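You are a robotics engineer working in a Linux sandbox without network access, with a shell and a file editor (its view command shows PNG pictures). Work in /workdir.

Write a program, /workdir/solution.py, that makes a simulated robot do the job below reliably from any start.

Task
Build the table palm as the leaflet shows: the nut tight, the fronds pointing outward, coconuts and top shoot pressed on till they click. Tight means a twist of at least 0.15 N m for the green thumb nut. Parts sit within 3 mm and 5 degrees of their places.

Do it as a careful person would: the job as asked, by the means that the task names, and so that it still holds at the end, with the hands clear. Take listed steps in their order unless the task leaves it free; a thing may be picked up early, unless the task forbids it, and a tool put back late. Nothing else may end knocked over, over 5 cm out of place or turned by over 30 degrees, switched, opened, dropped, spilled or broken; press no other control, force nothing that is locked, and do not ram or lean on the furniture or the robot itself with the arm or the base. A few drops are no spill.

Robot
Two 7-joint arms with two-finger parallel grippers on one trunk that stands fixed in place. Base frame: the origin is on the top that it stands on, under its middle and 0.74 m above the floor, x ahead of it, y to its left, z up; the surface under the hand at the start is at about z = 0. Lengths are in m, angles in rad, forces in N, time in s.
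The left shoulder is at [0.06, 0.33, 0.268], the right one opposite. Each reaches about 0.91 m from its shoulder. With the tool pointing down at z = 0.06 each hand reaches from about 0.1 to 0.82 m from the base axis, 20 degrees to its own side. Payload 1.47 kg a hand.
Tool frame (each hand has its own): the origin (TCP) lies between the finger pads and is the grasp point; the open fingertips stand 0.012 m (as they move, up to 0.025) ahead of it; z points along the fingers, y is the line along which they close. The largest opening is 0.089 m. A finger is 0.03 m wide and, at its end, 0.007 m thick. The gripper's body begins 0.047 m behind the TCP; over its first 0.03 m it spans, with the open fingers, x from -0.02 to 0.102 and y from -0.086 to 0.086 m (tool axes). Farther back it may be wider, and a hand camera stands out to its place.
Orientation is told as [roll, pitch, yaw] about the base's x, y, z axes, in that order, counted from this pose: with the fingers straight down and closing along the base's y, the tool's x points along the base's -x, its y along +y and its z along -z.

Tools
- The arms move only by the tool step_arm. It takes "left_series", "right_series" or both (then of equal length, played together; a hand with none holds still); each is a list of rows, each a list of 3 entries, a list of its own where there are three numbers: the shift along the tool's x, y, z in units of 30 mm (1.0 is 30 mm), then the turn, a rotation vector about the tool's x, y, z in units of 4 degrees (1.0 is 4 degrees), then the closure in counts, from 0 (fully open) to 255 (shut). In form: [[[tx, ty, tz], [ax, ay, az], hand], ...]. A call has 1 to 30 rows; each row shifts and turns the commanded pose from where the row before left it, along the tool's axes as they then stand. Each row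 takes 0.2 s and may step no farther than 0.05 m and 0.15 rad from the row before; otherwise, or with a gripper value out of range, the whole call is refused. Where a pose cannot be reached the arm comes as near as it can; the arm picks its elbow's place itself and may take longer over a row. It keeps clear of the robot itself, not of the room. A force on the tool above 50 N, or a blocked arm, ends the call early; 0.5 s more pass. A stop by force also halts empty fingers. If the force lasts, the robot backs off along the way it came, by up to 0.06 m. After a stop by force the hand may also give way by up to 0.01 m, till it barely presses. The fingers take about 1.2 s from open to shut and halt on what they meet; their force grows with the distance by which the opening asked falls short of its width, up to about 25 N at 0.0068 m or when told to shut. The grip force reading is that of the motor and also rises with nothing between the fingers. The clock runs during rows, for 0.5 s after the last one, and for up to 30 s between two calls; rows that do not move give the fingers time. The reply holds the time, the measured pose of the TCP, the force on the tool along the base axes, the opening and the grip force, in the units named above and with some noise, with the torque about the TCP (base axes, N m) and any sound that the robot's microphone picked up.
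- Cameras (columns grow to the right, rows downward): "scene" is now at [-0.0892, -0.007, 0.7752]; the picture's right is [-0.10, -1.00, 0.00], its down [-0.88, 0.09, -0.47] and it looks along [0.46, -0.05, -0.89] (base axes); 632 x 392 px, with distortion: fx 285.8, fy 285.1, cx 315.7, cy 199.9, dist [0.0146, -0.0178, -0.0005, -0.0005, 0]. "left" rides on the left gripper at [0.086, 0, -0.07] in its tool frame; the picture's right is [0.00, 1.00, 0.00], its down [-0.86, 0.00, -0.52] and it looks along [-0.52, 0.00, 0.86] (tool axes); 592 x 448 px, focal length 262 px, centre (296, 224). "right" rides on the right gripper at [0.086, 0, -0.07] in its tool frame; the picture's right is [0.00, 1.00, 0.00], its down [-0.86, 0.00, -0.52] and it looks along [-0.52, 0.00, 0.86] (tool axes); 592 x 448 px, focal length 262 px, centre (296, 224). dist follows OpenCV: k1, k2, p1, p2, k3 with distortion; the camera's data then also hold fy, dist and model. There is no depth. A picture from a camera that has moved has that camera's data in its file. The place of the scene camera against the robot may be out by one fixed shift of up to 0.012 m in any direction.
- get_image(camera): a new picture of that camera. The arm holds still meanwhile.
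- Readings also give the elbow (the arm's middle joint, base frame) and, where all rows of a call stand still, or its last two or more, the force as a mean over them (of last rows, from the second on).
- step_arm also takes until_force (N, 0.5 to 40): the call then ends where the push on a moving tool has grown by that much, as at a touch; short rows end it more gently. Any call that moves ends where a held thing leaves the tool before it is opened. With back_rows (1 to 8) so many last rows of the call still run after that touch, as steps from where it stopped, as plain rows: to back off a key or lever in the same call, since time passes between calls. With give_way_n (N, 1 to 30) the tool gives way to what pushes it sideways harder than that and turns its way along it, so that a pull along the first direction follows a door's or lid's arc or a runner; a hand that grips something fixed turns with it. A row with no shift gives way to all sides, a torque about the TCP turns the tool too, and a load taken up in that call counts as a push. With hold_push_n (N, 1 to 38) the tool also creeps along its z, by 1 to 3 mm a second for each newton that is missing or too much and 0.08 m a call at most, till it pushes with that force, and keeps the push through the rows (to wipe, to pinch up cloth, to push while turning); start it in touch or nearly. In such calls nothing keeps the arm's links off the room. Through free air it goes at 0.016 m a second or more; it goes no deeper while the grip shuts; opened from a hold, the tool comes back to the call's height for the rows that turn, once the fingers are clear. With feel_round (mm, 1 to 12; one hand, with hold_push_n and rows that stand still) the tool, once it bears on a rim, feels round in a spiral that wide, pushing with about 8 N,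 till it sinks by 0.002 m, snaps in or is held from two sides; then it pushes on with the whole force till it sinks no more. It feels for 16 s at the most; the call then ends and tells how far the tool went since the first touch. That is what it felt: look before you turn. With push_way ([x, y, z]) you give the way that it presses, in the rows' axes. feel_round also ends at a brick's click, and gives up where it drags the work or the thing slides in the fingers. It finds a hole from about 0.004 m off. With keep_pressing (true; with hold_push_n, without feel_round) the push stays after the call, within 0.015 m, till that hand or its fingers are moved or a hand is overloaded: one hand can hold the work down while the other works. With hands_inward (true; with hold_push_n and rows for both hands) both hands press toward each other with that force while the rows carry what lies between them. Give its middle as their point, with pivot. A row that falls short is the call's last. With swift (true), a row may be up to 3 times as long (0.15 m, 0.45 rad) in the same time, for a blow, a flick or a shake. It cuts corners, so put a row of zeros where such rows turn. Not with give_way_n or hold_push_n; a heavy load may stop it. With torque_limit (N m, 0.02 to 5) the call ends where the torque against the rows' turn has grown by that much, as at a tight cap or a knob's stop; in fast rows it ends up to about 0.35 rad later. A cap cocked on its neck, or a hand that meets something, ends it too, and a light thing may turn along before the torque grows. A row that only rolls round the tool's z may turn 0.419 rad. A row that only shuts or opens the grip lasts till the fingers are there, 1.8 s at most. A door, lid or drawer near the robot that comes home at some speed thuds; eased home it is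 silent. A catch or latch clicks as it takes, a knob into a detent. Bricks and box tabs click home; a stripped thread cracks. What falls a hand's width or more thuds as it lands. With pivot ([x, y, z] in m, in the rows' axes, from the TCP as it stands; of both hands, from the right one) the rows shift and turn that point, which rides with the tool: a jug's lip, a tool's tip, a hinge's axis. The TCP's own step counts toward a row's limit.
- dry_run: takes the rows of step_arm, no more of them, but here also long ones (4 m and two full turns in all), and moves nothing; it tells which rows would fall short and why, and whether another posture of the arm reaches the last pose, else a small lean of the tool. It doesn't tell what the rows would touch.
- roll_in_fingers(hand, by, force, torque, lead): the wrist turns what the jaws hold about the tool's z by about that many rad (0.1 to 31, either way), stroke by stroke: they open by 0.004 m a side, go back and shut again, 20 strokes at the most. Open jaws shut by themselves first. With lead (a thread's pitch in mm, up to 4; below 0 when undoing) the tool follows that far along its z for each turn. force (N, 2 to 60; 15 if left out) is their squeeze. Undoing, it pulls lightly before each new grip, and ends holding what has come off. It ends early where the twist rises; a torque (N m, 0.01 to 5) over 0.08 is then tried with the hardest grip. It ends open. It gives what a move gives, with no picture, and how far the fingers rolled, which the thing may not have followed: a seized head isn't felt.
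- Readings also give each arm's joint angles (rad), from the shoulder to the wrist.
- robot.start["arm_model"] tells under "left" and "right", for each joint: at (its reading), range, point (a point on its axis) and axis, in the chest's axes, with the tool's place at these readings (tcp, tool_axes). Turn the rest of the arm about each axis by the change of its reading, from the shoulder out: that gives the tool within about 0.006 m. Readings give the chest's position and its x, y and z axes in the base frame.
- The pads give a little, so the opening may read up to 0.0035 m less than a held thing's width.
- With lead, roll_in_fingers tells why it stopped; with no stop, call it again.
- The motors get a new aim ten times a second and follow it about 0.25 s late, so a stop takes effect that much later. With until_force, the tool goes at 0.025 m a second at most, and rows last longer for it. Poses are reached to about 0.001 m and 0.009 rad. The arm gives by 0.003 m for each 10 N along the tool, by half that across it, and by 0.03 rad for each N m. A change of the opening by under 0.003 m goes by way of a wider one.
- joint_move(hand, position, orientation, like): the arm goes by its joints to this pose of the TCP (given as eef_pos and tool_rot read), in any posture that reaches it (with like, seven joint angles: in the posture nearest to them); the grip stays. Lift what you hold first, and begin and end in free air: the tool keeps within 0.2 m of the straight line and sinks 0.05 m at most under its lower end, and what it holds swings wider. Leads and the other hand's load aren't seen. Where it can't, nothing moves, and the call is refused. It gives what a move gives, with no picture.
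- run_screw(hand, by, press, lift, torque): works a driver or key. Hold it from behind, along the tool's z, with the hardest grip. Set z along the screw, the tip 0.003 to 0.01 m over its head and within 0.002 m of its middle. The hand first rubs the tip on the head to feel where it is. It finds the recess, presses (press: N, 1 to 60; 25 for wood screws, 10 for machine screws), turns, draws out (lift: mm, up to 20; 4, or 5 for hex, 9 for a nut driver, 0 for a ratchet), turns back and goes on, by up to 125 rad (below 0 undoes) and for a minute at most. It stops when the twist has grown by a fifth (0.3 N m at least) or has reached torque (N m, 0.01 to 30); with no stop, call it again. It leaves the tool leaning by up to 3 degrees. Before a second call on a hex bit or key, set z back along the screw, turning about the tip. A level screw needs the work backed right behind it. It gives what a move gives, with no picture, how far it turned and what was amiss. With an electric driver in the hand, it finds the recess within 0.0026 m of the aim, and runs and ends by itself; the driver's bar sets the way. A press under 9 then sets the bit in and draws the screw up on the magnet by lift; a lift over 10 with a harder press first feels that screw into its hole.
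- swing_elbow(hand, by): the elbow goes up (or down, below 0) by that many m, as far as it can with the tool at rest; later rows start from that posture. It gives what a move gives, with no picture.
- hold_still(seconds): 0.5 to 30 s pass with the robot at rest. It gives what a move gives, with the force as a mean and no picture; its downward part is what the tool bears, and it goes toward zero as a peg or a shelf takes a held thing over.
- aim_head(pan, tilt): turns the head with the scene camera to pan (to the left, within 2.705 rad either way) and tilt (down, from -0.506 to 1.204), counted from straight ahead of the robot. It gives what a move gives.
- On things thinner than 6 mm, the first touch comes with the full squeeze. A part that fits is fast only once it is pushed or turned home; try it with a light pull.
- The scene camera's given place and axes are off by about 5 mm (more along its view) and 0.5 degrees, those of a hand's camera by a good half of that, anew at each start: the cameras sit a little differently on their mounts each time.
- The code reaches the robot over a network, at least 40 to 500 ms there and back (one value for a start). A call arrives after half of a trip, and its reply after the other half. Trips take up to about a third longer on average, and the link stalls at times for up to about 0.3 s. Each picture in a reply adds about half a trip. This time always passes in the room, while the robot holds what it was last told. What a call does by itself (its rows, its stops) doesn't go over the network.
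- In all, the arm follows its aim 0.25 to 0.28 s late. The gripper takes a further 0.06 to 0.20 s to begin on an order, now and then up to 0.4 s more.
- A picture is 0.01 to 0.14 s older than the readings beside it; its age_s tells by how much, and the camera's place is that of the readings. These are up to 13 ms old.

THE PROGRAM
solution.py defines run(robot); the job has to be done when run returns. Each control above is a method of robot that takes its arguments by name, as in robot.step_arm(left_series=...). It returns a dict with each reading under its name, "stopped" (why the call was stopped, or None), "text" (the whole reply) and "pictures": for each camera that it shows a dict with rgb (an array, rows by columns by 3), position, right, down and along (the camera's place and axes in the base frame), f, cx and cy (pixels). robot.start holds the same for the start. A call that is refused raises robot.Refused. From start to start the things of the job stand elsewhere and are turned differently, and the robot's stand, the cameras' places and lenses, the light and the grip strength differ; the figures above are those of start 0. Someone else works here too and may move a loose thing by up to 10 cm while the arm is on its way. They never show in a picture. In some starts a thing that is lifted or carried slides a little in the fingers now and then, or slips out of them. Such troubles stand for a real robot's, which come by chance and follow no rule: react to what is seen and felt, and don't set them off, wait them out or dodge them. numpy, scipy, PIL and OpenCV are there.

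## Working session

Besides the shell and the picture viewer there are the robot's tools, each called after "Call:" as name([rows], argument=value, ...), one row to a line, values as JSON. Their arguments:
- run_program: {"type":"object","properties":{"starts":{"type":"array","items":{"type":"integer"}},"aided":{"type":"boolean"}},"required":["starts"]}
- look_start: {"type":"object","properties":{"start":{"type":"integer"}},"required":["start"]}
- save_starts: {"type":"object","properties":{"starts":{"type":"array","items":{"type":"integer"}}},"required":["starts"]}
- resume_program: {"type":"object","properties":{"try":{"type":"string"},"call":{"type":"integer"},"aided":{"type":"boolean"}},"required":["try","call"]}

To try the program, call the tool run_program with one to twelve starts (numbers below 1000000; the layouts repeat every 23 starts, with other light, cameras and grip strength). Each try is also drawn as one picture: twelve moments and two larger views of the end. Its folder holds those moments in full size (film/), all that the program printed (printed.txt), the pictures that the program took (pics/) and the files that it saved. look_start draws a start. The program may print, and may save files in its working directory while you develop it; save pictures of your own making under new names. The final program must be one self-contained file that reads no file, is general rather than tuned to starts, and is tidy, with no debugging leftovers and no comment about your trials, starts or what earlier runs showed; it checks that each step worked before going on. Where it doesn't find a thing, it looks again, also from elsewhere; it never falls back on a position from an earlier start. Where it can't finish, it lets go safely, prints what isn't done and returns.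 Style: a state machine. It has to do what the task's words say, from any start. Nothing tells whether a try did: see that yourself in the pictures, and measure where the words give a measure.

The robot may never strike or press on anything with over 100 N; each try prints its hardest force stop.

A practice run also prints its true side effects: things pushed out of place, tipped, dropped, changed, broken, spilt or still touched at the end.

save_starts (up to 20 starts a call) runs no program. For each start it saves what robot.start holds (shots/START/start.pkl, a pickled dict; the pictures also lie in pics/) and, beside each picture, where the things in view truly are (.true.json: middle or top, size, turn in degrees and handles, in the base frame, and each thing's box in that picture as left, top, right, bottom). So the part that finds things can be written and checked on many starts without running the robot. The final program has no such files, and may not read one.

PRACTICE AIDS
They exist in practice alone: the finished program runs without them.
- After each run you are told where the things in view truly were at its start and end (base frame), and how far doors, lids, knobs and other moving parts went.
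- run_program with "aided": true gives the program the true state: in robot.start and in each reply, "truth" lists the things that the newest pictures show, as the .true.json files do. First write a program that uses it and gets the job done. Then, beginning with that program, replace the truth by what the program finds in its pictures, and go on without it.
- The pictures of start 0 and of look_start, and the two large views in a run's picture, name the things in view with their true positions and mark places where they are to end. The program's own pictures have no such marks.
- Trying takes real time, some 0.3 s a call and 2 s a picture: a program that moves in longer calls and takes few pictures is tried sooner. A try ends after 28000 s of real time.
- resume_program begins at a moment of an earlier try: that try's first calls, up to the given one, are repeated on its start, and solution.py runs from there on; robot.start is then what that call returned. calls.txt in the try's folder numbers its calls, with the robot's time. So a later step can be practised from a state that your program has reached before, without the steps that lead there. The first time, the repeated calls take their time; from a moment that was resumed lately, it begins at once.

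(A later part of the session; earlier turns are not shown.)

View /workdir/v/a.png

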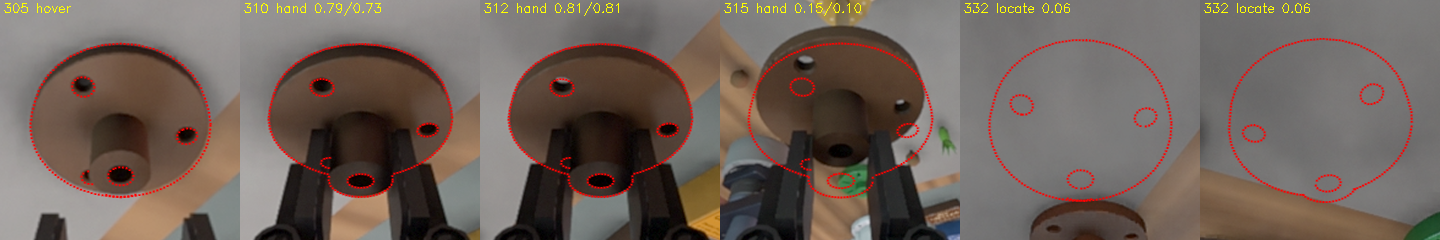

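```bash
cd /workdir/dev; wc -l src/*; cat src/m_job.py
```

```text
   123 src/a_geometry.py
   242 src/b_arm.py
   185 src/c_view.py
    72 src/d_hand.py
   200 src/e_fit.py
    63 src/f_parts.py
   146 src/g_terrain.py
   276 src/h_table.py
   160 src/i_find.py
   416 src/j_plan.py
    64 src/k_hold.py
   109 src/l_palm.py
   580 src/m_job.py
  2636 total


# ---------------------------------------------------------------- the job

PATIENCE = 24
HOVER = 30 * MM
PECKS = sorted(((2.0 * MM * (x + y % 2 / 2), 1.5 * MM * y) for x in range(-2, 3) for y in range(-2, 3)),
               key=lambda peck: np.hypot(peck[0], 1.3 * peck[1]))[:19]
RACK_WEIGHT = 0.5


def wobbling(tool, pivot, sway):
    """Poses in which a tool rises by a tab's length while it rocks about a pivot."""
    return [shift(z=0.5 * MM * row) @ pivot @ turn(sway * np.sin(row * 36 * DEG), sway * np.sin(row * 72 * DEG))
            @ inverse(pivot) @ tool for row in range(1, 31)]


class Job:
    """The state machine: each state is a method that gives the next one."""

    def __init__(self, robot):
        self.robot = robot
        self.arms = [Arm(robot, side) for side in ("left", "right")]
        self.table = Table(self.arms)
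        self.leads, self.clues, self.surveys = [], [], 0
        self.part, self.seats, self.views, self.step = None, [], [], None
        self.arm = self.hold = None
        self.most_built = self.fruitless = 0
        self.tight = self.inspected = False
        self.palm, self.troubles = "unsure", []

    def run(self):
        state = self.wake
        state = dev_restore(self) or state  #D
        while state:
            try:
                dev_state(self, state)  #D
                state = state()
            except Exception as trouble:
                dev_trouble(self, trouble)  #D
                self.troubles.append(f"{state.__name__}: {trouble}")
                self.fruitless += 1
                state = self.recover if self.fruitless < PATIENCE + 6 else None
        self.report()

    def report(self):
        undone = {shape.name: count - len(self.table.those("built", shape)) for shape, count in KIT.items()}
        undone = [f"{count} {name} not built in" for name, count in undone.items() if count]
        undone += ["nut not tight"] * (not self.tight)
        print(f"Not done: {', '.join(undone)}. Troubles: {self.troubles[-3:]}" if undone else "The palm is built.")

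    # ---- getting about

    def use(self, arm):
        """Makes this arm the working one and parks the other."""
        self.table.park(self.table.other(arm))
        self.arm = arm

    def travel(self, arm, goal):
        load = self.hold.load(self.part.shape) if self.hold and arm is self.arm else None
        path = self.table.way_to(arm, goal, self.table.relief(), load)
        if path is None:
            raise Setback("no way there")
        if spoilt(arm.play(path, settle=2)):
            raise Setback("stopped on the way")

    def nearest_arm(self, place):
        return min(self.arms, key=lambda arm: abs(norm(place[:2] - arm.shoulder[:2]) - 0.42) - 0.1 * (arm is self.arm))

    def pictures(self, target, radius, count, arm=None, apart=60 * DEG):
        """Close pictures of a thing from different sides, by the other arm if this one can't take them."""
        arm, views = arm or self.nearest_arm(target), []
        for hand in (arm, self.table.other(arm)):
            if len(views) < count:
                self.use(hand)
                looks = self.table.views_of(hand, target, radius, 0.11 + 0.6 * radius, apart)
                views += itertools.islice(looks, count - len(views))
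        return views

    # ---- finding things

    def wake(self):
        """Raises both hands and learns how their cameras sit."""
        before = {arm: View(self.robot.start["pictures"][arm.side], arm) for arm in self.arms}
        play_together({arm: straight(arm.aim, frame([*arm.aim[:2, 3], SURVEY_HEIGHT], arm.aim[:3, :3]))
                       for arm in self.arms}, 2)
        for arm in self.arms:
            calibrate(arm, [before[arm], arm.look()])
        return self.survey

    def survey(self):
        """Scans the whole table for the parts that are lacking."""
        for arm in self.arms if self.surveys else ():
            self.table.park(arm)
        trios, unmapped = survey(self.arms, SURVEYS[self.surveys % len(SURVEYS)]), not self.table.parts
        self.surveys, self.fruitless = self.surveys + 1, self.fruitless + 2 * (not unmapped)
        self.table.forget_strangers()
        play_together({arm: arm.arc(arm.parking) for arm in self.arms})
        dev_lock()  #D
        scans = [Scan(trio) for trio in trios]
        if unmapped:
            self.table.map_clutter(scans)
        self.leads += find_parts(scans, self.table.lacking(), self.table.parts, self.table.relief())
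        self.follow_leads()
        if unmapped:
            self.table.map_clutter(scans)
        return self.choose

    def follow_leads(self):
        for part in best_of(self.leads, self.table.lacking(), self.table.parts):
            log("found", part.shape.name, round(part.score, 2), (part.middle * 1000).round(), "tilt %.0f" % (angle_between(part.pose[:3, 2], UP) / DEG))  #D
            self.leads.remove(part)
            self.table.admit(part)

    def seek(self):
        """Scans the table round the place where a part was last known to be."""
        place, lacking, scans, finds = self.clues.pop(), self.table.lacking(), [], []
        self.use(self.nearest_arm(place))
        for scan in itertools.islice(self.table.scans_of(self.arm, place), 3):
            scans.append(scan)
            finds = find_parts(scans, lacking, self.table.parts, self.table.relief())
            if sum(part.score > SURE for part in finds) >= sum(lacking.values()):
                break
        self.leads += finds
        return self.choose

    def miss(self, part, place):
        """A part is not where it should be: either it has moved, or it never was one."""
        if part.confirmed or part.score > SURE:
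            self.table.parts.remove(part)
            self.clues.append(place)
        else:
            part.state = "stranger"

    def locate_palm(self):
        """Measures where the palm stands and how its highest disc is turned."""
        top = keystone(self.table)
        target = carry(top.pose, (0, 0, ROD_TOP - 0.04)) if top.shape is BASE else top.middle
        views = self.pictures(target, 0.05, 4 if top.shape is BASE else 3, self.arm, 100 * DEG)
        if not views:
            raise Setback("no view of the palm")
        upright = shift(*top.pose[:2, 3], top.pose[2, 3] * (top.shape is not BASE)) @ turn(z=heading(top.pose[:, 0]))
        pose = disc_sighting(top.shape, upright, views)
        dev_show("palm", views, Part(top.shape, pose)); log("palm %.2f" % merit(top.shape, pose, views), (difference(pose, top.pose) * np.repeat([1000, 1 / DEG], 3)).round(1))  #D
        if merit(top.shape, pose, views) < PRESENT:
            return self.seek_palm
        move_palm(self.table, pose, 1.5 * MM)
        top.state, self.palm = "built", "measured"
        return self.choose

    def seek_palm(self):
        """Looks from well above for a palm that is not where it stood."""
        top = keystone(self.table)
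        self.use(self.nearest_arm(top.middle))
        self.table.rise(self.arm)
        views = list(itertools.islice(self.table.overviews_of(self.arm, np.r_[top.pose[:2, 3], ROD_TOP]), 3))
        if not views:
            raise Setback("no view of the palm")
        score, pose = max((search(top.shape, top.middle + way, views, 0.04, slice(1), top.pose[2, 3])
                           for way in grid((-0.07, 0, 0.07), (-0.07, 0, 0.07), (0,))), key=first)
        log("sought palm %.2f" % score, None if pose is None else (difference(pose, top.pose) * 1000).round(1))  #D
        self.palm = "unsure"
        if score > LIKELY:
            move_palm(self.table, shift(*(pose - top.pose)[:2, 3]) @ top.pose)
        else:
            self.miss(top, top.middle)
        return self.choose

    # ---- deciding

    def choose(self):
        """Picks the part that is next, or one that has to be moved out of the way first."""
        shape, self.step = shape_due(self.table), None
        built = len(self.table.those("built"))
        self.fruitless = 0 if built > self.most_built else self.fruitless + 1
        self.most_built = max(built, self.most_built)
        if built > DEV_LIMIT: return self.finish  #D
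        if self.fruitless > PATIENCE or (shape is None and self.inspected):
            return self.finish
        if self.palm in ("unsure", "lost") and BASE not in self.table.lacking():
            return self.locate_palm if self.palm == "unsure" else self.seek_palm
        if shape in (SHOOT, None) and not self.inspected:
            return self.inspect
        if self.clues:
            return self.seek
        self.follow_leads()
        loose = self.table.those("loose", shape)
        if not loose:
            return self.survey
        if shape is BASE:
            return self.locate_palm
        seats = free_seats(self.table, shape)
        if shape is FROND:
            covered = [covered_by(self.table, shape, seat) for seat in seats]
        else:
            covered = [covered_by(self.table, shape, seats[0]) if shape in (COLLAR, CROWN) else set()] * len(seats)
        options = []
        for part in loose:
            harmless = [seat for seat, parts in zip(seats, covered) if parts <= {part}]
            step = harmless and Planner(self.table, part, harmless).first_step()
            if step:
                options.append((step.cost + 0.5 * (step.arm is not self.arm) - self.urgency(part, step), part, harmless, step))
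        if options:
            _, self.part, self.seats, self.step = min(options, key=first)
        else:
            self.part, self.seats = self.stumbling_block(loose, seats, set().union(*covered))
        return self.locate

    def urgency(self, part, step):
        """Parts that lie near the palm or need several holds go first, while there is most room."""
        distance = norm(part.middle[:2] - self.table.those("built", BASE)[0].middle[:2])
        return 6 * max(1 - distance / 0.25, 0) + 5 * (step.length - 2)

    def stumbling_block(self, loose, seats, covered):
        """With no plan for any part that is due: the part to turn to instead, and its seats (none: move it away)."""
        for part in loose:
            if not part.confirmed:
                return part, seats
        neighbours = [other for other in self.table.those("loose") for part in loose
                      if 0 < norm(other.middle - part.middle) < other.shape.radius + part.shape.radius + 0.05]
        for part in [*covered, *neighbours]:
            if Planner(self.table, part).first_step():
                return part, []
        return loose[self.fruitless % len(loose)], seats

    # ---- taking a part

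    def locate(self):
        part = self.part
        self.views = self.pictures(part.middle, part.shape.radius, 2, self.step and self.step.arm)
        score, pose = sighted_near(part, self.views) if self.views else (0, None)
        log("locate %.2f survey %.2f" % (score, part.score))  #D
        dev_show("locate %.2f" % score, self.views, Part(part.shape, part.pose if pose is None else pose))  #D
        if score < (LIKELY if part.confirmed or part.score > SURE else 0.32):
            self.miss(part, part.middle)
            return self.choose
        part.pose, part.score, part.confirmed = settled(part.shape, pose, self.views), score, True
        return self.plan

    def plan(self):
        self.step = Planner(self.table, self.part, self.seats).first_step()
        if self.step is None:
            raise Setback(f"no way to take the {self.part.shape.name}")
        return self.take

    def take(self):
        part, step, arm = self.part, self.step, self.step.arm
        dev_step(self)  #D
        righting = inverse(part.pose) @ step.pose
        self.use(arm)
        arm.set_gap(step.hold.opening)
        self.travel(arm, shift(*step.way_out) @ step.tool)
        if norm(step.way_out) > 1.3 * STAND_OFF:
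            arm.glide(shift(*STAND_OFF * unit(step.way_out)) @ step.tool, 0.01, settle=2, until_force=5)
        view = arm.look()
        log("hover %.2f" % merit(part.shape, part.pose, [view])); before = part.pose  #D
        if merit(part.shape, part.pose, [view]) < max(PRESENT, 0 if part.failures else 0.48 * part.score):
            dev_show("gone", [view], part)  #D
            arm.glide(shift(*step.way_out) @ step.tool)
            raise Setback(f"the {part.shape.name} is not as it was seen")
        part.pose = settled(part.shape, part.pose, self.views + [view, view])
        dev_show("hover", [view], part); log("  refit", (difference(part.pose, before) * np.repeat([1000, 1 / DEG], 3)).round(1))  #D
        step.pose = part.pose @ righting
        self.grasp(step)
        part.state, self.hold = "held", step.hold
        watch_hold(part.shape, self.hold, arm.look())
        return self.lift

    def lift(self):
        """Draws the part up. If its rack comes along, sets that back and works the part out with a wobble."""
        arm, step, gripped = self.arm, self.step, self.arm.aim
        for sway in (0, 2.5 * DEG, 4 * DEG):
            path = wobbling(gripped, step.pose @ shift(z=6 * MM), sway) if sway else [gripped]
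            reply = arm.play(path + straight(path[-1], shift(*step.way_out) @ gripped, 0.01))
            if spoilt(reply) or not self.hold.agrees_with(arm.gap):
                raise Setback("the part did not come up")
            if self.part.shape not in PLUGGED or arm.load() < RACK_WEIGHT:
                self.look_at_hold()
                return self.proceed
            arm.glide(gripped, 4 * MM, until_force=4)
        self.let_go("loose", step.pose)
        raise Setback("the part sticks in its rack")

    def grasp(self, step):
        """Closes in on the part and grips it; draws back if that fails."""
        arm, hold = step.arm, step.hold
        if arm.close_in(step.tool):
            arm.set_gap(SHUT)
            arm.play([arm.aim], settle=0)
            log("gap %.1f of %.1f" % (arm.gap * 1000, hold.width * 1000), (difference(arm.pose, step.tool) * 1000).round(1))  #D
            if hold.agrees_with(arm.gap):
                offset = carry(inverse(arm.pose) @ step.pose, hold.centre) - carry(inverse(hold.pose), hold.centre)
                hold.pose = hold.pose @ shift(*-offset * (1, 0, 1))
                return
            dev_show("bad grip", [arm.look()], Part(self.part.shape, step.pose))  #D
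            arm.set_gap(hold.opening)
        arm.glide(shift(*step.way_out) @ step.tool, 0.01)
        raise Setback("the grip failed")

    def proceed(self):
        """Decides where the held part goes next."""
        self.step = None
        if self.fruitless > PATIENCE + 2:
            return self.lower
        self.use(self.arm)
        if self.hold.failures < 2 and not self.hold.astray and self.fruitless <= PATIENCE and self.palm != "lost":
            self.step = Planner(self.table, self.part, self.seats).next_step(self.arm, self.hold)
        self.step = self.step or Planner(self.table, self.part).put_down(self.arm, self.hold)
        if self.step is None:
            return self.lower
        dev_step(self)  #D
        return {"mount": self.bring, "put down": self.put_down, "hand over": self.hand_over}[self.step.kind]

    def look_at_hold(self):
        if not self.hold.agrees_with(self.arm.gap):
            raise Setback("the part has left the fingers")
        view = self.arm.look()
        watch_hold(self.part.shape, self.hold, view)
        self.part.pose = self.arm.pose @ inverse(self.hold.pose)
        if self.hold.astray:
            raise Setback("the part has swung in the fingers")
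        return view

    def let_go(self, state, pose):
        """Opens the fingers and draws them up, off the part."""
        arm, width = self.arm, max(self.arm.gap, self.hold.width)
        arm.set_gap(min(width + NARROW, OPEN))
        self.part.state, self.part.pose, self.hold, self.inspected = state, pose, None, False
        arm.move_by(0.012 * way_up(arm.aim), 4 * MM, settle=0)
        arm.move_by(0.028 * way_up(arm.aim), settle=2)

    # ---- changing the hold

    def put_down(self):
        sag = 1.5 * self.part.shape.radius * self.hold.astray
        self.travel(self.arm, shift(z=0.025 + sag) @ self.step.tool)
        if not self.hold.astray:
            self.look_at_hold()
        if self.arm.close_in(shift(z=2 * MM) @ self.step.tool, 3):
            self.arm.move_by(-5 * MM * UP, 1 * MM, until_force=2)
        if self.height() > 22 * MM + sag:
            self.table.clutter[footprint(carry(self.step.pose, self.part.shape.corners))] = self.height()
            self.arm.move_by(0.02 * UP)
            raise Setback("something is in the way")
        self.let_go("loose", self.step.pose)
        return self.choose

    def lower(self):
        """With no plan for the held part: sets it down on whatever is under it."""
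        self.arm.move_by(-self.arm.aim[2, 3] * UP, 5 * MM, until_force=3)
        self.let_go("loose", self.arm.pose @ inverse(self.hold.pose))
        return self.choose

    def hand_over(self):
        part, step, giver, taker = self.part, self.step, self.arm, self.step.arm
        self.travel(giver, step.pose @ self.hold.pose)
        self.look_at_hold()
        giver.close_in(step.pose @ self.hold.pose)
        taker.set_gap(step.hold.opening)
        in_the_way = [carry(giver.pose, solid) for solid in hand_solids(giver.gap)]
        try:
            self.travel(taker, step.tool @ shift(z=-FAR_OFF))
            views = [taker.look().without(in_the_way)]
            if spoilt(taker.glide(step.tool @ shift(z=-STAND_OFF), 0.01, settle=2, until_force=5)):
                raise Setback("the hands can't meet")
            views.append(taker.look().without(in_the_way))
            expected = giver.pose @ inverse(self.hold.pose)
            step.pose = refine(part.shape, expected, views, (0.002,) * 3 + (0.04,) * 3, WIDE_REACH)
            dev_show("meet", views, Part(part.shape, step.pose)); log("meet %.2f" % merit(part.shape, step.pose, views), (difference(step.pose, expected) * np.repeat([1000, 1 / DEG], 3)).round(1))  #D
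            self.grasp(step)
        except Setback:
            if norm(taker.aim[:3, 3] - step.tool[:3, 3]) < 0.7 * FAR_OFF:
                taker.glide(step.tool @ shift(z=-FAR_OFF))
            raise
        giver.set_gap(min(self.hold.width + WIDE, OPEN))
        self.arm, self.hold = taker, step.hold
        giver.move_by(-STAND_OFF * giver.aim[:3, 2])
        giver.move_by((STAND_OFF - FAR_OFF) * giver.aim[:3, 2], 0.03)
        self.use(taker)
        self.look_at_hold()
        return self.proceed

    # ---- building a part in

    def height(self):
        """How far the held part is over the place that it goes to."""
        return (self.arm.pose @ inverse(self.hold.pose))[2, 3] - self.step.pose[2, 3]

    def sink_to(self, height, step, force, **options):
        reply = self.arm.move_by((height - self.height()) * UP, step, until_force=force, **options)
        log("  sunk", (difference(self.arm.pose @ inverse(self.hold.pose), self.step.pose) * 1000).round(1))  #D
        if not self.hold.agrees_with(self.arm.gap):
            raise Setback("the part has left the fingers")
        return reply

    def clicked(self):
        sounds = [word for word in self.arm.heard if word in ("snap", "click", "pop")]
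        return bool(sounds) and sounds[-1] != "pop"

    def bring(self):
        """Carries the part over its seat."""
        entry = entry_height(self.part.shape, self.step.pose)
        self.travel(self.arm, shift(z=entry + HOVER) @ self.step.tool)
        if self.palm_has_moved(self.look_at_hold().without(self.part.solids)):
            self.fruitless += 1
            return self.proceed
        self.arm.heard = []
        if not self.arm.close_in(shift(z=entry + 4 * MM) @ self.step.tool):
            return self.back_out
        return self.enter

    def palm_has_moved(self, view):
        """Checks that the palm stands as it did, and follows it if it has slid or turned."""
        top = keystone(self.table)
        pose = disc_sighting(top.shape, top.pose, [view])
        score, change = merit(top.shape, pose, [view]), difference(pose, top.pose)
        log("target %.2f/%.2f" % (score, merit(top.shape, top.pose, [view])), (change * np.repeat([1000, 1 / DEG], 3)).round(1)); dev_show("target", [view], Part(top.shape, pose))  #D
        if 0 < score < PRESENT and self.palm != "measured":
            self.palm, self.step = "lost", None
            raise Setback("the palm is not where it stood")
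        slid = norm(change[:2]) > 3 * MM and score > max(merit(top.shape, top.pose, [view]) + 0.2, 0.3)
        unturned = frame(pose[:3, 3], top.pose[:3, :3])
        spun = (self.part.shape in (COCONUT, FROND) and abs(change[5]) > 2 * DEG and
                hole_evidence(top.shape, pose, [view]) > max(hole_evidence(top.shape, unturned, [view]) + 0.12, 0.3))
        if slid or spun:
            motion = move_palm(self.table, pose if slid else frame(top.pose[:3, 3], pose[:3, :3]))
            self.seats = motion @ np.array(self.seats)
        self.palm = "seen"
        return slid or spun

    def enter(self):
        """Gets the part onto the rod or into its hole; while it meets the rim, tries again a little aside."""
        shape, arm = self.part.shape, self.arm
        entry = entry_height(shape, self.step.pose)
        inside, depth = entry - (2 * MM if shape is NUT else min(5 * MM, entry / 2)), max(entry - 0.012, -3 * MM)
        log("over seat", (difference(arm.pose @ inverse(self.hold.pose), self.step.pose) * 1000).round(1))  #D
        aside, rim = turn(z=heading(arm.aim[:, 1]) - 90 * DEG), -np.inf
        for number, peck in enumerate(PECKS if self.part.failures else PECKS[:7]):
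            if number:
                lifted = shift(z=max(rim, entry) + 3 * MM - self.height()) @ arm.aim
                tool = shift(*carry(aside, (*peck, 0))) @ self.step.tool
                arm.play([lifted, lifted, frame([*tool[:2, 3], lifted[2, 3]], tool[:3, :3])], settle=1)
            self.sink_to(depth, 1.5 * MM, 4)
            rim = max(rim, self.height())
            if inside < self.height() and (not number or self.height() < rim - 1 * MM):
                self.sink_to(depth, 1.5 * MM, 9)
            if self.height() <= inside:
                log("entered at peck", number, np.round(np.array(peck) * 1000, 1))  #D
                self.palm = "unsure" if number > 2 else self.palm
                return self.screw if shape is NUT else self.seat
        self.palm = "unsure"
        return self.back_out

    def seat(self):
        """Slides the part down and pushes it home."""
        shape, felt = self.part.shape, self.clicked()
        for _ in range(3):
            if self.height() > 9 * MM:
                self.sink_to(6 * MM, 5 * MM, 12, settle=0)
        for force in (4, 10):
            if not felt or self.height() > 1.2 * MM or (shape in CLICKING and not self.clicked()):
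                stopped = self.sink_to(-(2 + 0.5 * force) * MM, 1 * MM, force)["stopped"]
                felt = stopped or self.arm.force[2] > 0.7 * force or self.clicked()
        if not felt or self.height() > 3.5 * MM:
            return self.back_out
        self.let_go("built", self.step.pose @ DROOP if shape is FROND else self.step.pose)
        return self.check

    def back_out(self):
        entry = entry_height(self.part.shape, self.step.pose)
        self.arm.move_by((entry + HOVER - self.height()) * UP, 5 * MM)
        raise Setback("the part did not go in")

    def screw(self):
        """Runs the nut down in strokes with a light grip, then tightens it slowly with the hardest."""
        arm, width = self.arm, self.hold.width
        least, most = twist_range(self.table, arm)
        self.step.kind, turned, resisting = "screw", 0.0, False
        while turned < 80 and self.hold.agrees_with(arm.gap):
            twist = arm.twist
            angle = np.clip(twist - least, 0.3, 1.0 if resisting else 7.0)
            arm.move_by(-(LEAD * angle / (2 * np.pi) + 0.5 * MM) * UP, settle=0)
            reply = arm.roll(angle, 0.04 if resisting else 0.3, torque_limit=1.5 * TIGHT if resisting else 0.1)
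            turned += max(twist - arm.twist, 1.0)
            log("  stroke %.2f turned %.1f height %.1f" % (angle, turned, self.height() * 1000))  #D
            if resisting and (reply["stopped"] or abs(reply[arm.side + "_moment"][2]) > 1.2 * TIGHT):
                self.tight = True
                self.let_go("built", self.step.pose)
                return self.check
            resisting = bool(reply["stopped"]) or (turned > 50 and not resisting)
            level = max(arm.pose[2, 3], self.step.tool[2, 3])
            arm.set_gap(width + NARROW)
            start = min(max(arm.twist, least + 1.0), most) if resisting else most
            arm.roll(arm.twist - start, 0.41, settle=2)
            arm.aim = arm.pose
            arm.close_in(tool_pose((*self.step.pose[:2, 3], level), tool_angles(arm.aim)[0]))
            arm.set_gap(SHUT if resisting else width - 4 * MM)
        raise Setback("the nut does not get tight")

    # ---- checking

    def check(self):
        """Looks whether the part is in its seat."""
        part, clicked = self.part, self.clicked()
        if not in_place(part, sighting(part, [self.arm.look()])) and not self.verify(part):
            return self.choose
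        if part.shape in (COLLAR, NUT):
            self.palm = "unsure"
        return self.press if part.shape in CLICKING and not clicked else self.choose

    def verify(self, part):
        """Takes a good look at a part that should be built in; if it isn't, it is loose again."""
        views = self.pictures(part.middle, part.shape.radius, 3, self.arm)
        pose = sighting(part, views) if views else part.pose
        if in_place(part, pose):
            return True
        if pose is None:
            self.miss(part, part.middle)
        else:
            part.state, part.pose = "loose", pose
        self.palm, self.tight = "unsure", self.tight and part.shape is not NUT
        return False

    def press(self):
        """Presses a part that has not clicked with the shut fingertips."""
        arm, pose = pressing_pose(self.table, self.part)
        self.use(arm)
        arm.set_gap(SHUT)
        self.travel(arm, shift(z=0.02) @ pose)
        arm.heard = []
        arm.close_in(shift(z=4 * MM) @ pose)
        for force in (15, 30):
            if not self.clicked():
                arm.glide(shift(z=-(4 + 0.4 * force) * MM) @ pose, 1.5 * MM, until_force=force)
        arm.glide(shift(z=0.03) @ pose, 5 * MM, settle=2)
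        if not self.clicked():
            self.part.state = "loose"
            raise Setback("no click")
        return self.choose

    def inspect(self):
        """Looks the fronds and the top shoot over."""
        views = self.pictures(self.table.those("built", NUT)[0].middle + 0.02 * UP, 0.16, 3, self.arm, 110 * DEG)
        for part in self.table.those("built", FROND) + self.table.those("built", SHOOT):
            if views and not in_place(part, sighting(part, views)):
                self.verify(part)
        self.inspected = True
        return self.choose

    # ---- setbacks and the end

    def recover(self):
        """Goes on with the part if it is still held; otherwise looks for it."""
        part, step, self.step = self.part, self.step, None
        if step:
            part.failures.append(step)
        if not self.hold:
            return self.choose
        arm = self.arm
        arm.play([arm.aim] * 2, settle=0)
        kind, place = step and step.kind, arm.pose[:3, 3]
        if self.hold.agrees_with(arm.gap) and kind != "screw":
            self.hold.failures += 1
            return self.proceed
        if kind in ("mount", "screw") and norm(place[:2] - step.tool[:2, 3]) < 0.01:
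            self.let_go("built", step.pose)
            return self.check
        self.let_go("loose", part.pose)
        self.miss(part, place)
        return self.choose

    def finish(self):
        for arm in self.arms:
            self.table.park(arm)
        return None


def run(robot):
    robot = Recorder(robot)  #D
    Job(robot).run()
```

```bash
cd /workdir/dev; cat src/i_find.py src/h_table.py
```

```text
# ---------------------------------------------------------------- finding the parts

LIKELY, SURE = 0.25, 0.58
LYING = np.array([0.004, 0.004, 0.0012, 0.012, 0.012, 0.15])
ON_TABLE = np.array([0.003, 0.003, 1e-6, 1e-6, 1e-6, 0.1])
PROPPED = np.array([0.005, 0.005, 0.004, 0.2, 0.2, 0.15])


def leeway(shape):
    return PROPPED if shape is FROND else LYING


def merit(shape, pose, views):
    """How well the better of these pictures bear a pose out; the others may have something in the way."""
    maps = [evidence(shape, pose, view.coarse(pose[:3, 3]), 4) for view in views]
    scores = sorted((scores[3:6, 3:6].max() - 0.7 * np.quantile(scores, 0.3) for scores in maps), reverse=True)
    return float(np.mean(scores[:max(2, (2 * len(scores) + 2) // 3)]))


def best_shift(shape, pose, view, radius):
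    """The pose shifted level, by up to about `radius`, to where a picture bears it out best; and how well."""
    middle = carry(pose, shape.middle)
    view = view.coarse(middle)
    reach = int(np.clip(radius * view.focal / norm(view.eye - middle), 3, 40))
    scores = evidence(shape, pose, view, reach, 60)
    offset = np.array(np.unravel_index(scores.argmax(), scores.shape)[::-1]) - reach
    return scores.max(), shift(*view.on_level(view.project(middle) + offset, middle[2]) - middle) @ pose


def search(shape, place, views, radius, rests=slice(None), level=0.0):
    """The merit and pose of the best fit that lies within `radius` of a place. The first picture guides the search."""
    guesses, ground = [], shift(*place[:2], level)
    for lies in shape.lies[rests]:
        guesses += sorted((best_shift(shape, ground @ lie, views[0], radius) for lie in lies), key=first)[-2:]
    least = max(0.28, 0.8 * max(map(first, guesses), default=0))
    coarse = [view.coarse(ground[:3, 3]) for view in views]
    poses = [refine(shape, pose, coarse, leeway(shape), (3, 2, 1.5))
             for score, pose in sorted(guesses, key=first)[-5:] if score > least]
    return max([(merit(shape, pose, views), pose) for pose in poses], key=first, default=(-np.inf, None))


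def sighted_near(part, views):
    """The merit and pose of a part near where it is thought to be, on the table or not.

    Jagged edges can hold a fit fast in the wrong place, so it is also tried from a little aside."""
    shape, coarse = part.shape, [view.coarse(part.middle) for view in views]
    pose = refine(shape, part.pose, views, PROPPED)
    score, pose = max(search(shape, part.middle, views, 0.015), (merit(shape, pose, views) - 0.05, pose), key=first)
    for _ in range(3):
        fits = [refine(shape, shift(*way) @ pose, coarse, PROPPED, (4, 3, 2, 1.5))
                for way in 5 * MM * np.r_[np.eye(3), -np.eye(3)]]
        best = max(((merit(shape, fit, views), fit) for fit in fits), key=first)
        if best[0] < score + 0.04:
            break
        score, pose = best
    return score, pose


def likely_places(shape, scans):
    """Places where the scans saw something low of the shape's colour, the clearest first."""
    seen = np.zeros(MAP_CELLS, np.float32)
    for scan in scans:
        low = (scan.points[:, 2] > scan.level + 0.007) & (scan.points[:, 2] < 0.06)
        own = np.zeros(MAP_CELLS, np.float32)
        np.maximum.at(own, cells(scan.points[low]), shape.likeness(hue(scan.colours[low])))
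        seen += own
    width = 0.009 if shape in (FROND, BASE) else max(0.4 * shape.radius, 0.006)
    seen = np.sqrt(seen)
    if shape is BASE:
        distance = np.hypot(*np.mgrid[-18:19, -18:19]) * CELL
        rim, inside = np.abs(distance - 0.062) < 0.006, distance < 0.046
        seen = cv2.filter2D(seen, -1, rim / rim.sum() - inside / inside.sum())
    seen = cv2.GaussianBlur(seen, (0, 0), 1 if shape is BASE else width / CELL)
    peaks = np.argwhere((seen == widened(seen, 2 * width)) & (seen > 0.16))
    return [MAP_CORNER + (peak + 0.5) * CELL for peak in sorted(peaks, key=lambda peak: -seen[tuple(peak)])]


def clearest_views(views, place, radius, relief, count=5):
    """The pictures that show all of a place, near and with nothing in the way."""
    target = np.r_[place[:2], 0.015]
    views = [view for view in views if view.local(target)[2] > 0.05
             and view.shows(view.project(circle(radius, 0.015, 8, place))).all()]
    if not views:
        return []
    eyes = np.array([view.eye for view in views])
    costs = norm(eyes - target) + 0.1 * angle_between(eyes - target, (0, 0, 1))
    costs += 1.0 * ~relief.open_sight(eyes, target + (0, 0, 0.02), radius)
    chosen = []
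    while len(chosen) < count and costs.min() < 1.0:
        best = costs.argmin()
        chosen.append(views[best])
        costs += 0.1 * (norm(eyes - eyes[best]) < 0.1)
        costs[best] = np.inf
    return chosen


def overlap(one, other):
    """Whether two parts would take up the same room."""
    if norm(one.middle[:2] - other.middle[:2]) > one.shape.radius + other.shape.radius:
        return False
    masks = one.footprint, other.footprint
    return (masks[0] & masks[1]).sum() > 0.4 * min(mask.sum() for mask in masks)


def hemmed_in(part, relief):
    """How much of the table round a part is covered: what looks like a part on or in another thing is none."""
    own = np.uint8(part.footprint)
    round_it = widened(own, 0.02) > widened(own, 0.008)
    return np.mean(np.maximum(relief.heights, relief.columns)[round_it] > 0.009)


def find_parts(scans, wanted, known, relief):
    """Parts in these scans besides the known ones: as many of each shape as `wanted`, and two runners-up."""
    views, fits, found = [view for scan in scans for view in scan.views], [], []
    for rests in (slice(1), slice(1, None)):
        for shape in wanted:
            for place in likely_places(shape, scans)[:12 if shape is BASE else 200]:
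                sure = [part for part in found if part.score > SURE]
                if sum(part.shape is shape for part in sure) == wanted[shape] and rests.start:
                    break
                if any(norm(part.middle[:2] - place) < part.shape.radius and part.footprint[cells(place)]
                       for part in known + sure):
                    continue
                clearest = clearest_views(views, place, min(shape.radius, 0.065), relief)
                radius = {BASE: 0.012, FROND: 0.026}.get(shape, 0.01 + 0.55 * shape.radius)
                score, pose = search(shape, place, clearest, radius, rests) if clearest else (0, None)
                if score > LIKELY:
                    fits.append(Part(shape, grounded(shape, pose), score=score))
                    fits[-1].score -= 0.3 * max(hemmed_in(fits[-1], relief) - 0.15, 0)
                    found = best_of(fits, wanted, known)
    find_parts.fits = fits  #D
    return found + best_of(fits, dict.fromkeys(wanted, 2), known + found)


def grounded(shape, pose):
    """The pose, set on the table if it is nearly there."""
    lowest = carry(pose, shape.corners)[:, 2].min()
    return shift(z=-lowest) @ pose if lowest < 2 * MM else pose


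def best_of(fits, wanted, known):
    """The best fits that leave each other room, no more of a shape than wanted."""
    chosen = []
    for part in sorted(fits, key=lambda fit: -fit.score):
        lacking = wanted.get(part.shape, 0) - sum(other.shape is part.shape for other in chosen)
        if lacking > 0 and not any(overlap(part, other) for other in known + chosen):
            chosen.append(part)
    return chosen


def settled(shape, pose, views):
    """The pose as the full pictures give it. A part that lies as it would on the bare table is laid exactly so."""
    pose = refine(shape, pose, views, np.maximum(leeway(shape), [0, 0, 0.003, 0.05, 0.05, 0]), (3, 2, 1.5))
    if (shape is not FROND and abs(pose[2, 2]) > np.cos(6 * DEG)
            and abs(carry(pose, shape.corners)[:, 2].min()) < 3.5 * MM):
        lie = shape.resting(UPRIGHT if pose[2, 2] > 0 else UPSIDE_DOWN)
        pose = shift(*carry(pose, shape.middle)[:2]) @ turn(z=heading(pose[:, 0]) - heading(lie[:, 0])) @ lie
        pose = refine(shape, pose, views, ON_TABLE, (2, 1.5))
    return pose

@dataclass(eq=False)
class Part:
    """Its state is "loose", "held", "built" or, if it has turned out to be something else, "stranger"."""
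    shape: Shape
    pose: np.ndarray
    state: str = "loose"
    score: float = 0.0
    confirmed: bool = False
    failures: list = field(default_factory=list)

    @property
    def middle(self):
        return carry(self.pose, self.shape.middle)

    @property
    def solids(self):
        return [carry(self.pose, solid) for solid in self.shape.solids]

    @property
    def footprint(self):
        mask = np.zeros(MAP_CELLS, np.uint8)
        for solid in self.solids:
            mark_footprint(mask, solid)
        return mask > 0


TRUNK_PLATE = grid((-0.12, 0.076), (-0.03, 0.03), (0.075, 0.115))
LINK_RADIUS = 0.045
# What a hand keeps off, as ends and radius: for the left arm, from its own shoulder's foot or from the parked arm's.
OWN_FOOT = [((0, 0, 0), (0, 0, 0.163), 0.085), ((0, 0, 0), (0, 0, 0.3), 0.072)]
PARKED_ARM = [((0, 0, 0), (0, 0, 0.6), 0.081), ((0.062, 0.03, 0.273), (0.055, 0.031, 0.382), 0.071)]
MAST = [((-0.06, 0, 0.1), (-0.11, 0, 0.8), 0.025)]


def bulk(arm, load):
    """Points all over the hand and what it holds, in the tool's frame."""
    return np.vstack(hand_points(round(arm.gap, 2)) + (() if load is None else (load,)))


class Table:
    """All that is known of the things on the table, and how the arms get about among them."""

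    def __init__(self, arms):
        self.arms, self.parts = arms, []
        self.clutter = np.zeros(MAP_CELLS, np.float32)
        self.top = np.zeros(MAP_CELLS, bool)
        self.feet = np.zeros(MAP_CELLS, np.float32)
        for arm in arms:
            self.feet[footprint(circle(0.064, 0, centre=arm.shoulder))] = 0.015
            self.feet[footprint(circle(0.05, 0, centre=arm.shoulder))] = 0.33
        self.feet[footprint(circle(0.052, 0))] = 0.075
        self.feet[footprint(grid((-0.1, 0.02), (-0.02, 0.02), (0,)))] = 0.8
        self.columns = np.maximum(self.feet, footprint(TRUNK_PLATE) * np.float32(TRUNK_PLATE[:, 2].max()))

    def other(self, arm):
        return self.arms[arm is self.arms[0]]

    def those(self, state, shape=None):
        return [part for part in self.parts if part.state == state and shape in (None, part.shape)]

    def lacking(self):
        """How many parts of each shape are not known to be anywhere."""
        known = [part.shape for part in self.parts if part.state != "stranger"]
        return {shape: count - known.count(shape) for shape, count in KIT.items() if known.count(shape) < count}

    def map_clutter(self, scans):
        """Maps what the scans show besides the known parts and the robot."""
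        layers = np.array([scan.heights_apart_from(self.parts, [other for other in scans if other is not scan])
                           for scan in scans])
        seen = np.isfinite(layers).any(0) & (widened(self.columns, 0.016) == 0)
        highest, usual = np.zeros((2,) + MAP_CELLS, np.float32)
        highest[seen], usual[seen] = np.nanmax(layers[:, seen], 0), np.nanmedian(layers[:, seen], 0)
        hidden = widened(np.uint8(sum((part.footprint for part in self.parts), np.zeros(MAP_CELLS)) > 0), 0.012) > 0
        self.clutter = np.maximum(tall_things(highest, ~seen), low_things(usual, ~seen, hidden)) * ~hidden
        if self.parts:
            self.top |= footprint(np.array([part.middle for part in self.parts]), 0.04)

    def admit(self, part):
        """Adds a part that may so far have been mapped as clutter."""
        self.parts.append(part)
        self.clutter[(widened(np.uint8(part.footprint), 0.012) > 0) & (self.clutter < 0.061)] = 0

    def forget_strangers(self):
        """Turns them into clutter, among which a part may yet be found."""
        for part in self.those("stranger"):
            self.clutter = np.maximum(self.clutter, part.footprint * np.float32(np.vstack(part.solids)[:, 2].max()))
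            self.parts.remove(part)

    def relief(self, *left_out):
        tops = [(solid[:, 2].max(), solid) for part in self.parts if part not in left_out and part.state != "held"
                for solid in part.solids]
        heights = np.zeros(MAP_CELLS, np.float32)
        for top, corners in sorted(tops, key=first):
            mark_footprint(heights, corners, top)
        return Relief(np.maximum(heights, self.clutter), self.columns)

    def elbow_room(self, arm, poses, links, gap):
        """How far the hand and the links stay off the rest of the robot, the other arm parked."""
        hand, room = carry(poses, hand_outline(round(gap, 2))), np.full(len(poses), 0.1)
        for capsules, foot in ((OWN_FOOT, arm.shoulder), (PARKED_ARM, self.other(arm).shoulder), (MAST, np.zeros(3))):
            for points, girth in [(hand, 0)] + [(links, LINK_RADIUS)] * (capsules is not OWN_FOOT):
                local = (points - foot * (1, 1, 0)) * (1, arm.outward, 1)
                near = norm(local[..., :2]).min(1) < 0.25
                for start, end, radius in capsules if near.any() else ():
                    room[near] = np.minimum(room[near], distance_to_segment(local[near], start, end).min(1) - radius - girth)
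        return room

    def judge(self, arm, poses, gap, relief):
        """A cost for each tool pose: infinite where it is out of reach or touches something."""
        costs = np.full(len(poses), np.inf)
        clear = np.nonzero(relief.hand_clearance(poses, gap) > 0.5 * MM)[0]
        if len(clear):
            joints, room = arm.postures(poses[clear])
            clear, joints, room = clear[room > 0.03], joints[room > 0.03], room[room > 0.03]
        if len(clear):
            links = arm.links(joints)
            crowding = -self.elbow_room(arm, poses[clear], links, gap)
            strain = 4 * np.maximum(0.45 - room, 0) + 120 * np.maximum(crowding + 0.02, 0)
            strain += 0.1 * np.abs(joints[:, 6]) + 0.3 * np.maximum(np.abs(joints[:, 4]) - 0.8, 0)
            costs[clear] = np.where((crowding < 0) & (relief.arm_clearance(links) > 0), strain, np.inf)
        return costs

    def lifted(self, arm, poses, points, relief, level):
        """The poses raised to pass over everything (`level`: with no dip or slope), and how well the arm can take them."""
        line = poses[:, 2, 3].copy()
        needed = line - relief.clearance(carry(poses, points), 0.016) + 0.016
        for _ in range(3):
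            needed = ndimage.maximum_filter1d(needed, 3)
            floor = np.maximum(needed, min(line[0], line[-1]) if level else line)
            poses[:, 2, 3] = np.minimum(np.maximum.accumulate(floor), np.maximum.accumulate(floor[::-1])[::-1])
            joints, room = arm.postures(poses)
            links = arm.links(joints)
            lacking = np.maximum(-relief.arm_clearance(links), 0)
            if lacking.max() < 2 * MM and poses[:, 2, 3].max() < 0.55:
                return poses, min(room.min(), 10 * self.elbow_room(arm, poses, links, arm.gap).min())
            needed = np.where(lacking > 0, poses[:, 2, 3] + lacking + 5 * MM, needed)
        return poses, -np.inf

    def route(self, arm, goal, relief, load=None):
        """Poses that lead up, over everything and straight down to goal, or None."""
        points = bulk(arm, load)
        start, end = arm.polar(arm.aim, arm.joints[6]), arm.polar(goal, arm.postures(goal[None])[0][0, 6])
        detours = [[np.r_[radius, station[1:4], lean * station[4:]] for station in (start, end)]
                   for radius, lean in ((0.42, 0), (0.3, 1), (0.3, 0), (0.55, 1), (0.23, 1), (0.23, 0))]
        awkward = []
        for detour in [[]] + detours:
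            poses = np.array([arm.aim] + arm.sweep([start, *detour, end]))
            poses, ease = self.lifted(arm, poses, points, relief, load is not None)
            path = [arm.aim]
            for pose in [*poses, goal] if np.isfinite(ease) else ():
                if norm(difference(pose, path[-1])) > 1e-4:
                    path += straight(path[-1], pose, 0.045 if load is None else 0.035, 0.14)
            path = path[1:] or path
            if ease > 0 and arm.reaches(path):
                return path
            if -np.inf < ease <= 0:
                awkward.append((-ease, path))
        return next((path for _, path in sorted(awkward, key=first)[:3] if arm.reaches(path)), None)

    def perch(self, arm, pose):
        """The place high up, between the shoulder and a pose, where the arm can safely move by its joints."""
        _, bearing, _, twist, _, _ = arm.polar(pose)
        bearing = arm.outward * np.clip(arm.outward * bearing, -60 * DEG * self.other(arm).parked, 100 * DEG)
        return arm.from_polar(0.42, bearing, HIGH, np.clip(twist, -2.7, 2.7))

    def edge_toward(self, arm, goal, relief, load):
        """A straight way that touches nothing and brings the hand nearer to goal or more upright, or None."""
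        points, gain = bulk(arm, load), goal[2, 3] - arm.aim[2, 3]
        righting = np.cross(UP, arm.aim[:3, 2])
        changes = [np.r_[way, share * righting] for way in grid((-0.07, 0, 0.07), (-0.07, 0, 0.07), (0, gain / 3, gain))
                   for share in (0, 0.5, 1)[:1 + 2 * (norm(righting) > 0.1)] if share or norm(way) > 0.02]
        for change in sorted(changes, key=lambda change: norm(arm.aim[:3, 3] + change[:3] - goal[:3, 3])):
            passed = np.array(straight(arm.aim, nudged(arm.aim, change), 0.01, 0.03))
            path, plumb = straight(arm.aim, passed[-1]), not np.delete(change, 2).any()
            if (plumb or relief.clearance(carry(passed, points), CELL).min() > 0) and arm.reaches(path):
                return path
        return None

    def rise(self, arm, load=None):
        """Brings the hand up to its perch, or near it."""
        for _ in range(6):
            perch, relief = self.perch(arm, arm.aim), self.relief()
            if arm.aim[2, 3] > HIGH - 0.03 and norm(arm.aim[:3, 3] - perch[:3, 3]) < 0.2:
                return
            path = self.route(arm, perch, relief, load) or self.edge_toward(arm, perch, relief, load)
            if path is None:
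                break
            arm.play(path)
        raise Setback("the hand can't rise")

    def park(self, arm):
        if not arm.parked:
            self.rise(arm)
            arm.swing_to(arm.parking)

    def way_to(self, arm, goal, relief, load=None, bearable_drift=-1):
        """A route to goal, for which an arm that is parked, has wandered far or finds none first swings round."""
        path = None if arm.parked or arm.drift > 1.0 else self.route(arm, goal, relief, load)
        if path is None and (arm.parked or arm.drift > bearable_drift):
            self.rise(arm, load)
            arm.swing_to(self.perch(arm, goal))
            path = self.route(arm, goal, relief, load)
        return path

    def vantage_points(self, arm, target, radius, distance, tilts, relief):
        """Tool poses from which the arm's camera sees a thing, and their costs."""
        sight = (LENS @ arm.mount)[:3] @ np.array([[0, 0], [-0.22, 0], [0.975, 0], [0, 1]])
        options = list(itertools.product(np.arange(0, 360, 24) * DEG, np.array(tilts) * DEG,
                                         np.array([1, 1.25, 1.6, 2.1]) * distance))
        poses = np.array([tool_pose(target, yaw, tilt) @ shift(*-(sight @ (far, 1))) for yaw, tilt, far in options])
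        costs = self.judge(arm, poses, arm.gap, relief) + [2.5 * (far / distance - 1) for _, _, far in options]
        eyes = carry(poses, LENS[:3, 3])
        costs[~relief.open_sight(eyes, target, radius) | (relief.hand_clearance(poses, arm.gap) < 0.015)] = np.inf
        return poses, costs

    def views_of(self, arm, target, radius, distance, apart, tilts=(-25, -5, 20, 42)):
        """Yields pictures of a place, each from another side."""
        relief = self.relief()
        poses, costs = self.vantage_points(arm, target, radius, distance, tilts, relief)
        sights = carry(poses, LENS[:3, 3]) - target
        twists = np.array([arm.polar(pose)[3] for pose in poses])
        while np.isfinite(costs).any():
            best = np.argmin(costs + 0.35 * np.abs(twists - arm.polar(arm.aim, arm.joints[6])[3]))
            path = self.way_to(arm, poses[best], relief, bearable_drift=0.5)
            costs[best] = np.inf
            if path is not None:
                arm.play(path, settle=2)
                costs += 6 * np.maximum(1 - angle_between(sights, sights[best]) / apart, 0)
                yield arm.look()

    def overviews_of(self, arm, target):
        return self.views_of(arm, target, 0.03, 0.3, 45 * DEG, (10, 25, 45))

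    def scans_of(self, arm, place):
        """Yields scans of the table round a place, each from another side."""
        for view in self.overviews_of(arm, np.r_[place[:2], 0.02]):
            station, views = arm.aim, [view]
            inward = turn(z=heading(arm.shoulder - station[:3, 3]))
            for step in ((0, 0.05, 0), (0.05, 0, 0)):
                paths = (self.route(arm, shift(*carry(inward, step) * sign) @ station, self.relief()) for sign in (1, -1))
                path = next(filter(None, paths), None)
                if path:
                    arm.play(path, settle=2)
                    views.append(arm.look())
            if len(views) == 3:
                yield Scan(views)


SURVEYS = [[(0.28, -50, 10), (0.28, 10, 10), (0.28, 70, 10), (0.54, 45, 22), (0.54, 3, 22), (0.54, -38, 22)],
           [(0.25, -25, 0), (0.25, 40, 0), (0.25, 105, 0), (0.58, 75, 32), (0.58, 25, 32), (0.58, -18, 32)],
           [(0.4, -45, 20), (0.4, 25, 20), (0.4, 95, 20), (0.66, 55, 42), (0.66, 12, 42), (0.66, -30, 42)]]
SURVEY_HEIGHT = 0.38


def survey(arms, stations):
    """Both hands pass over the table, side by side, and take three pictures at each station (radius, bearing, tilt)."""
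    trios = []
    for arm in arms:
        arm.closure = 255
    mirrored = [station for _, ring in itertools.groupby(stations, lambda station: station[0])
                for station in list(ring)[::-1]]
    for pair in zip(stations, mirrored):
        views = {arm: [] for arm in arms}
        for offset in ((0, 0), (0, 0.06), (0.06, 0)):
            paths = {}
            for arm, (radius, bearing, tilt) in zip(arms, pair):
                bearing = arm.outward * bearing * DEG
                station = arm.from_polar(radius, bearing, SURVEY_HEIGHT, tilt=tilt * DEG)
                paths[arm] = arm.arc(shift(*turn(z=bearing)[:2, :2] @ offset) @ station)
            play_together(paths, settle=2)
            for arm in arms:
                views[arm].append(arm.look())
        trios += [trio for trio in views.values() if norm(trio[0].eye - trio[2].eye) > 0.04]
    return trios
```

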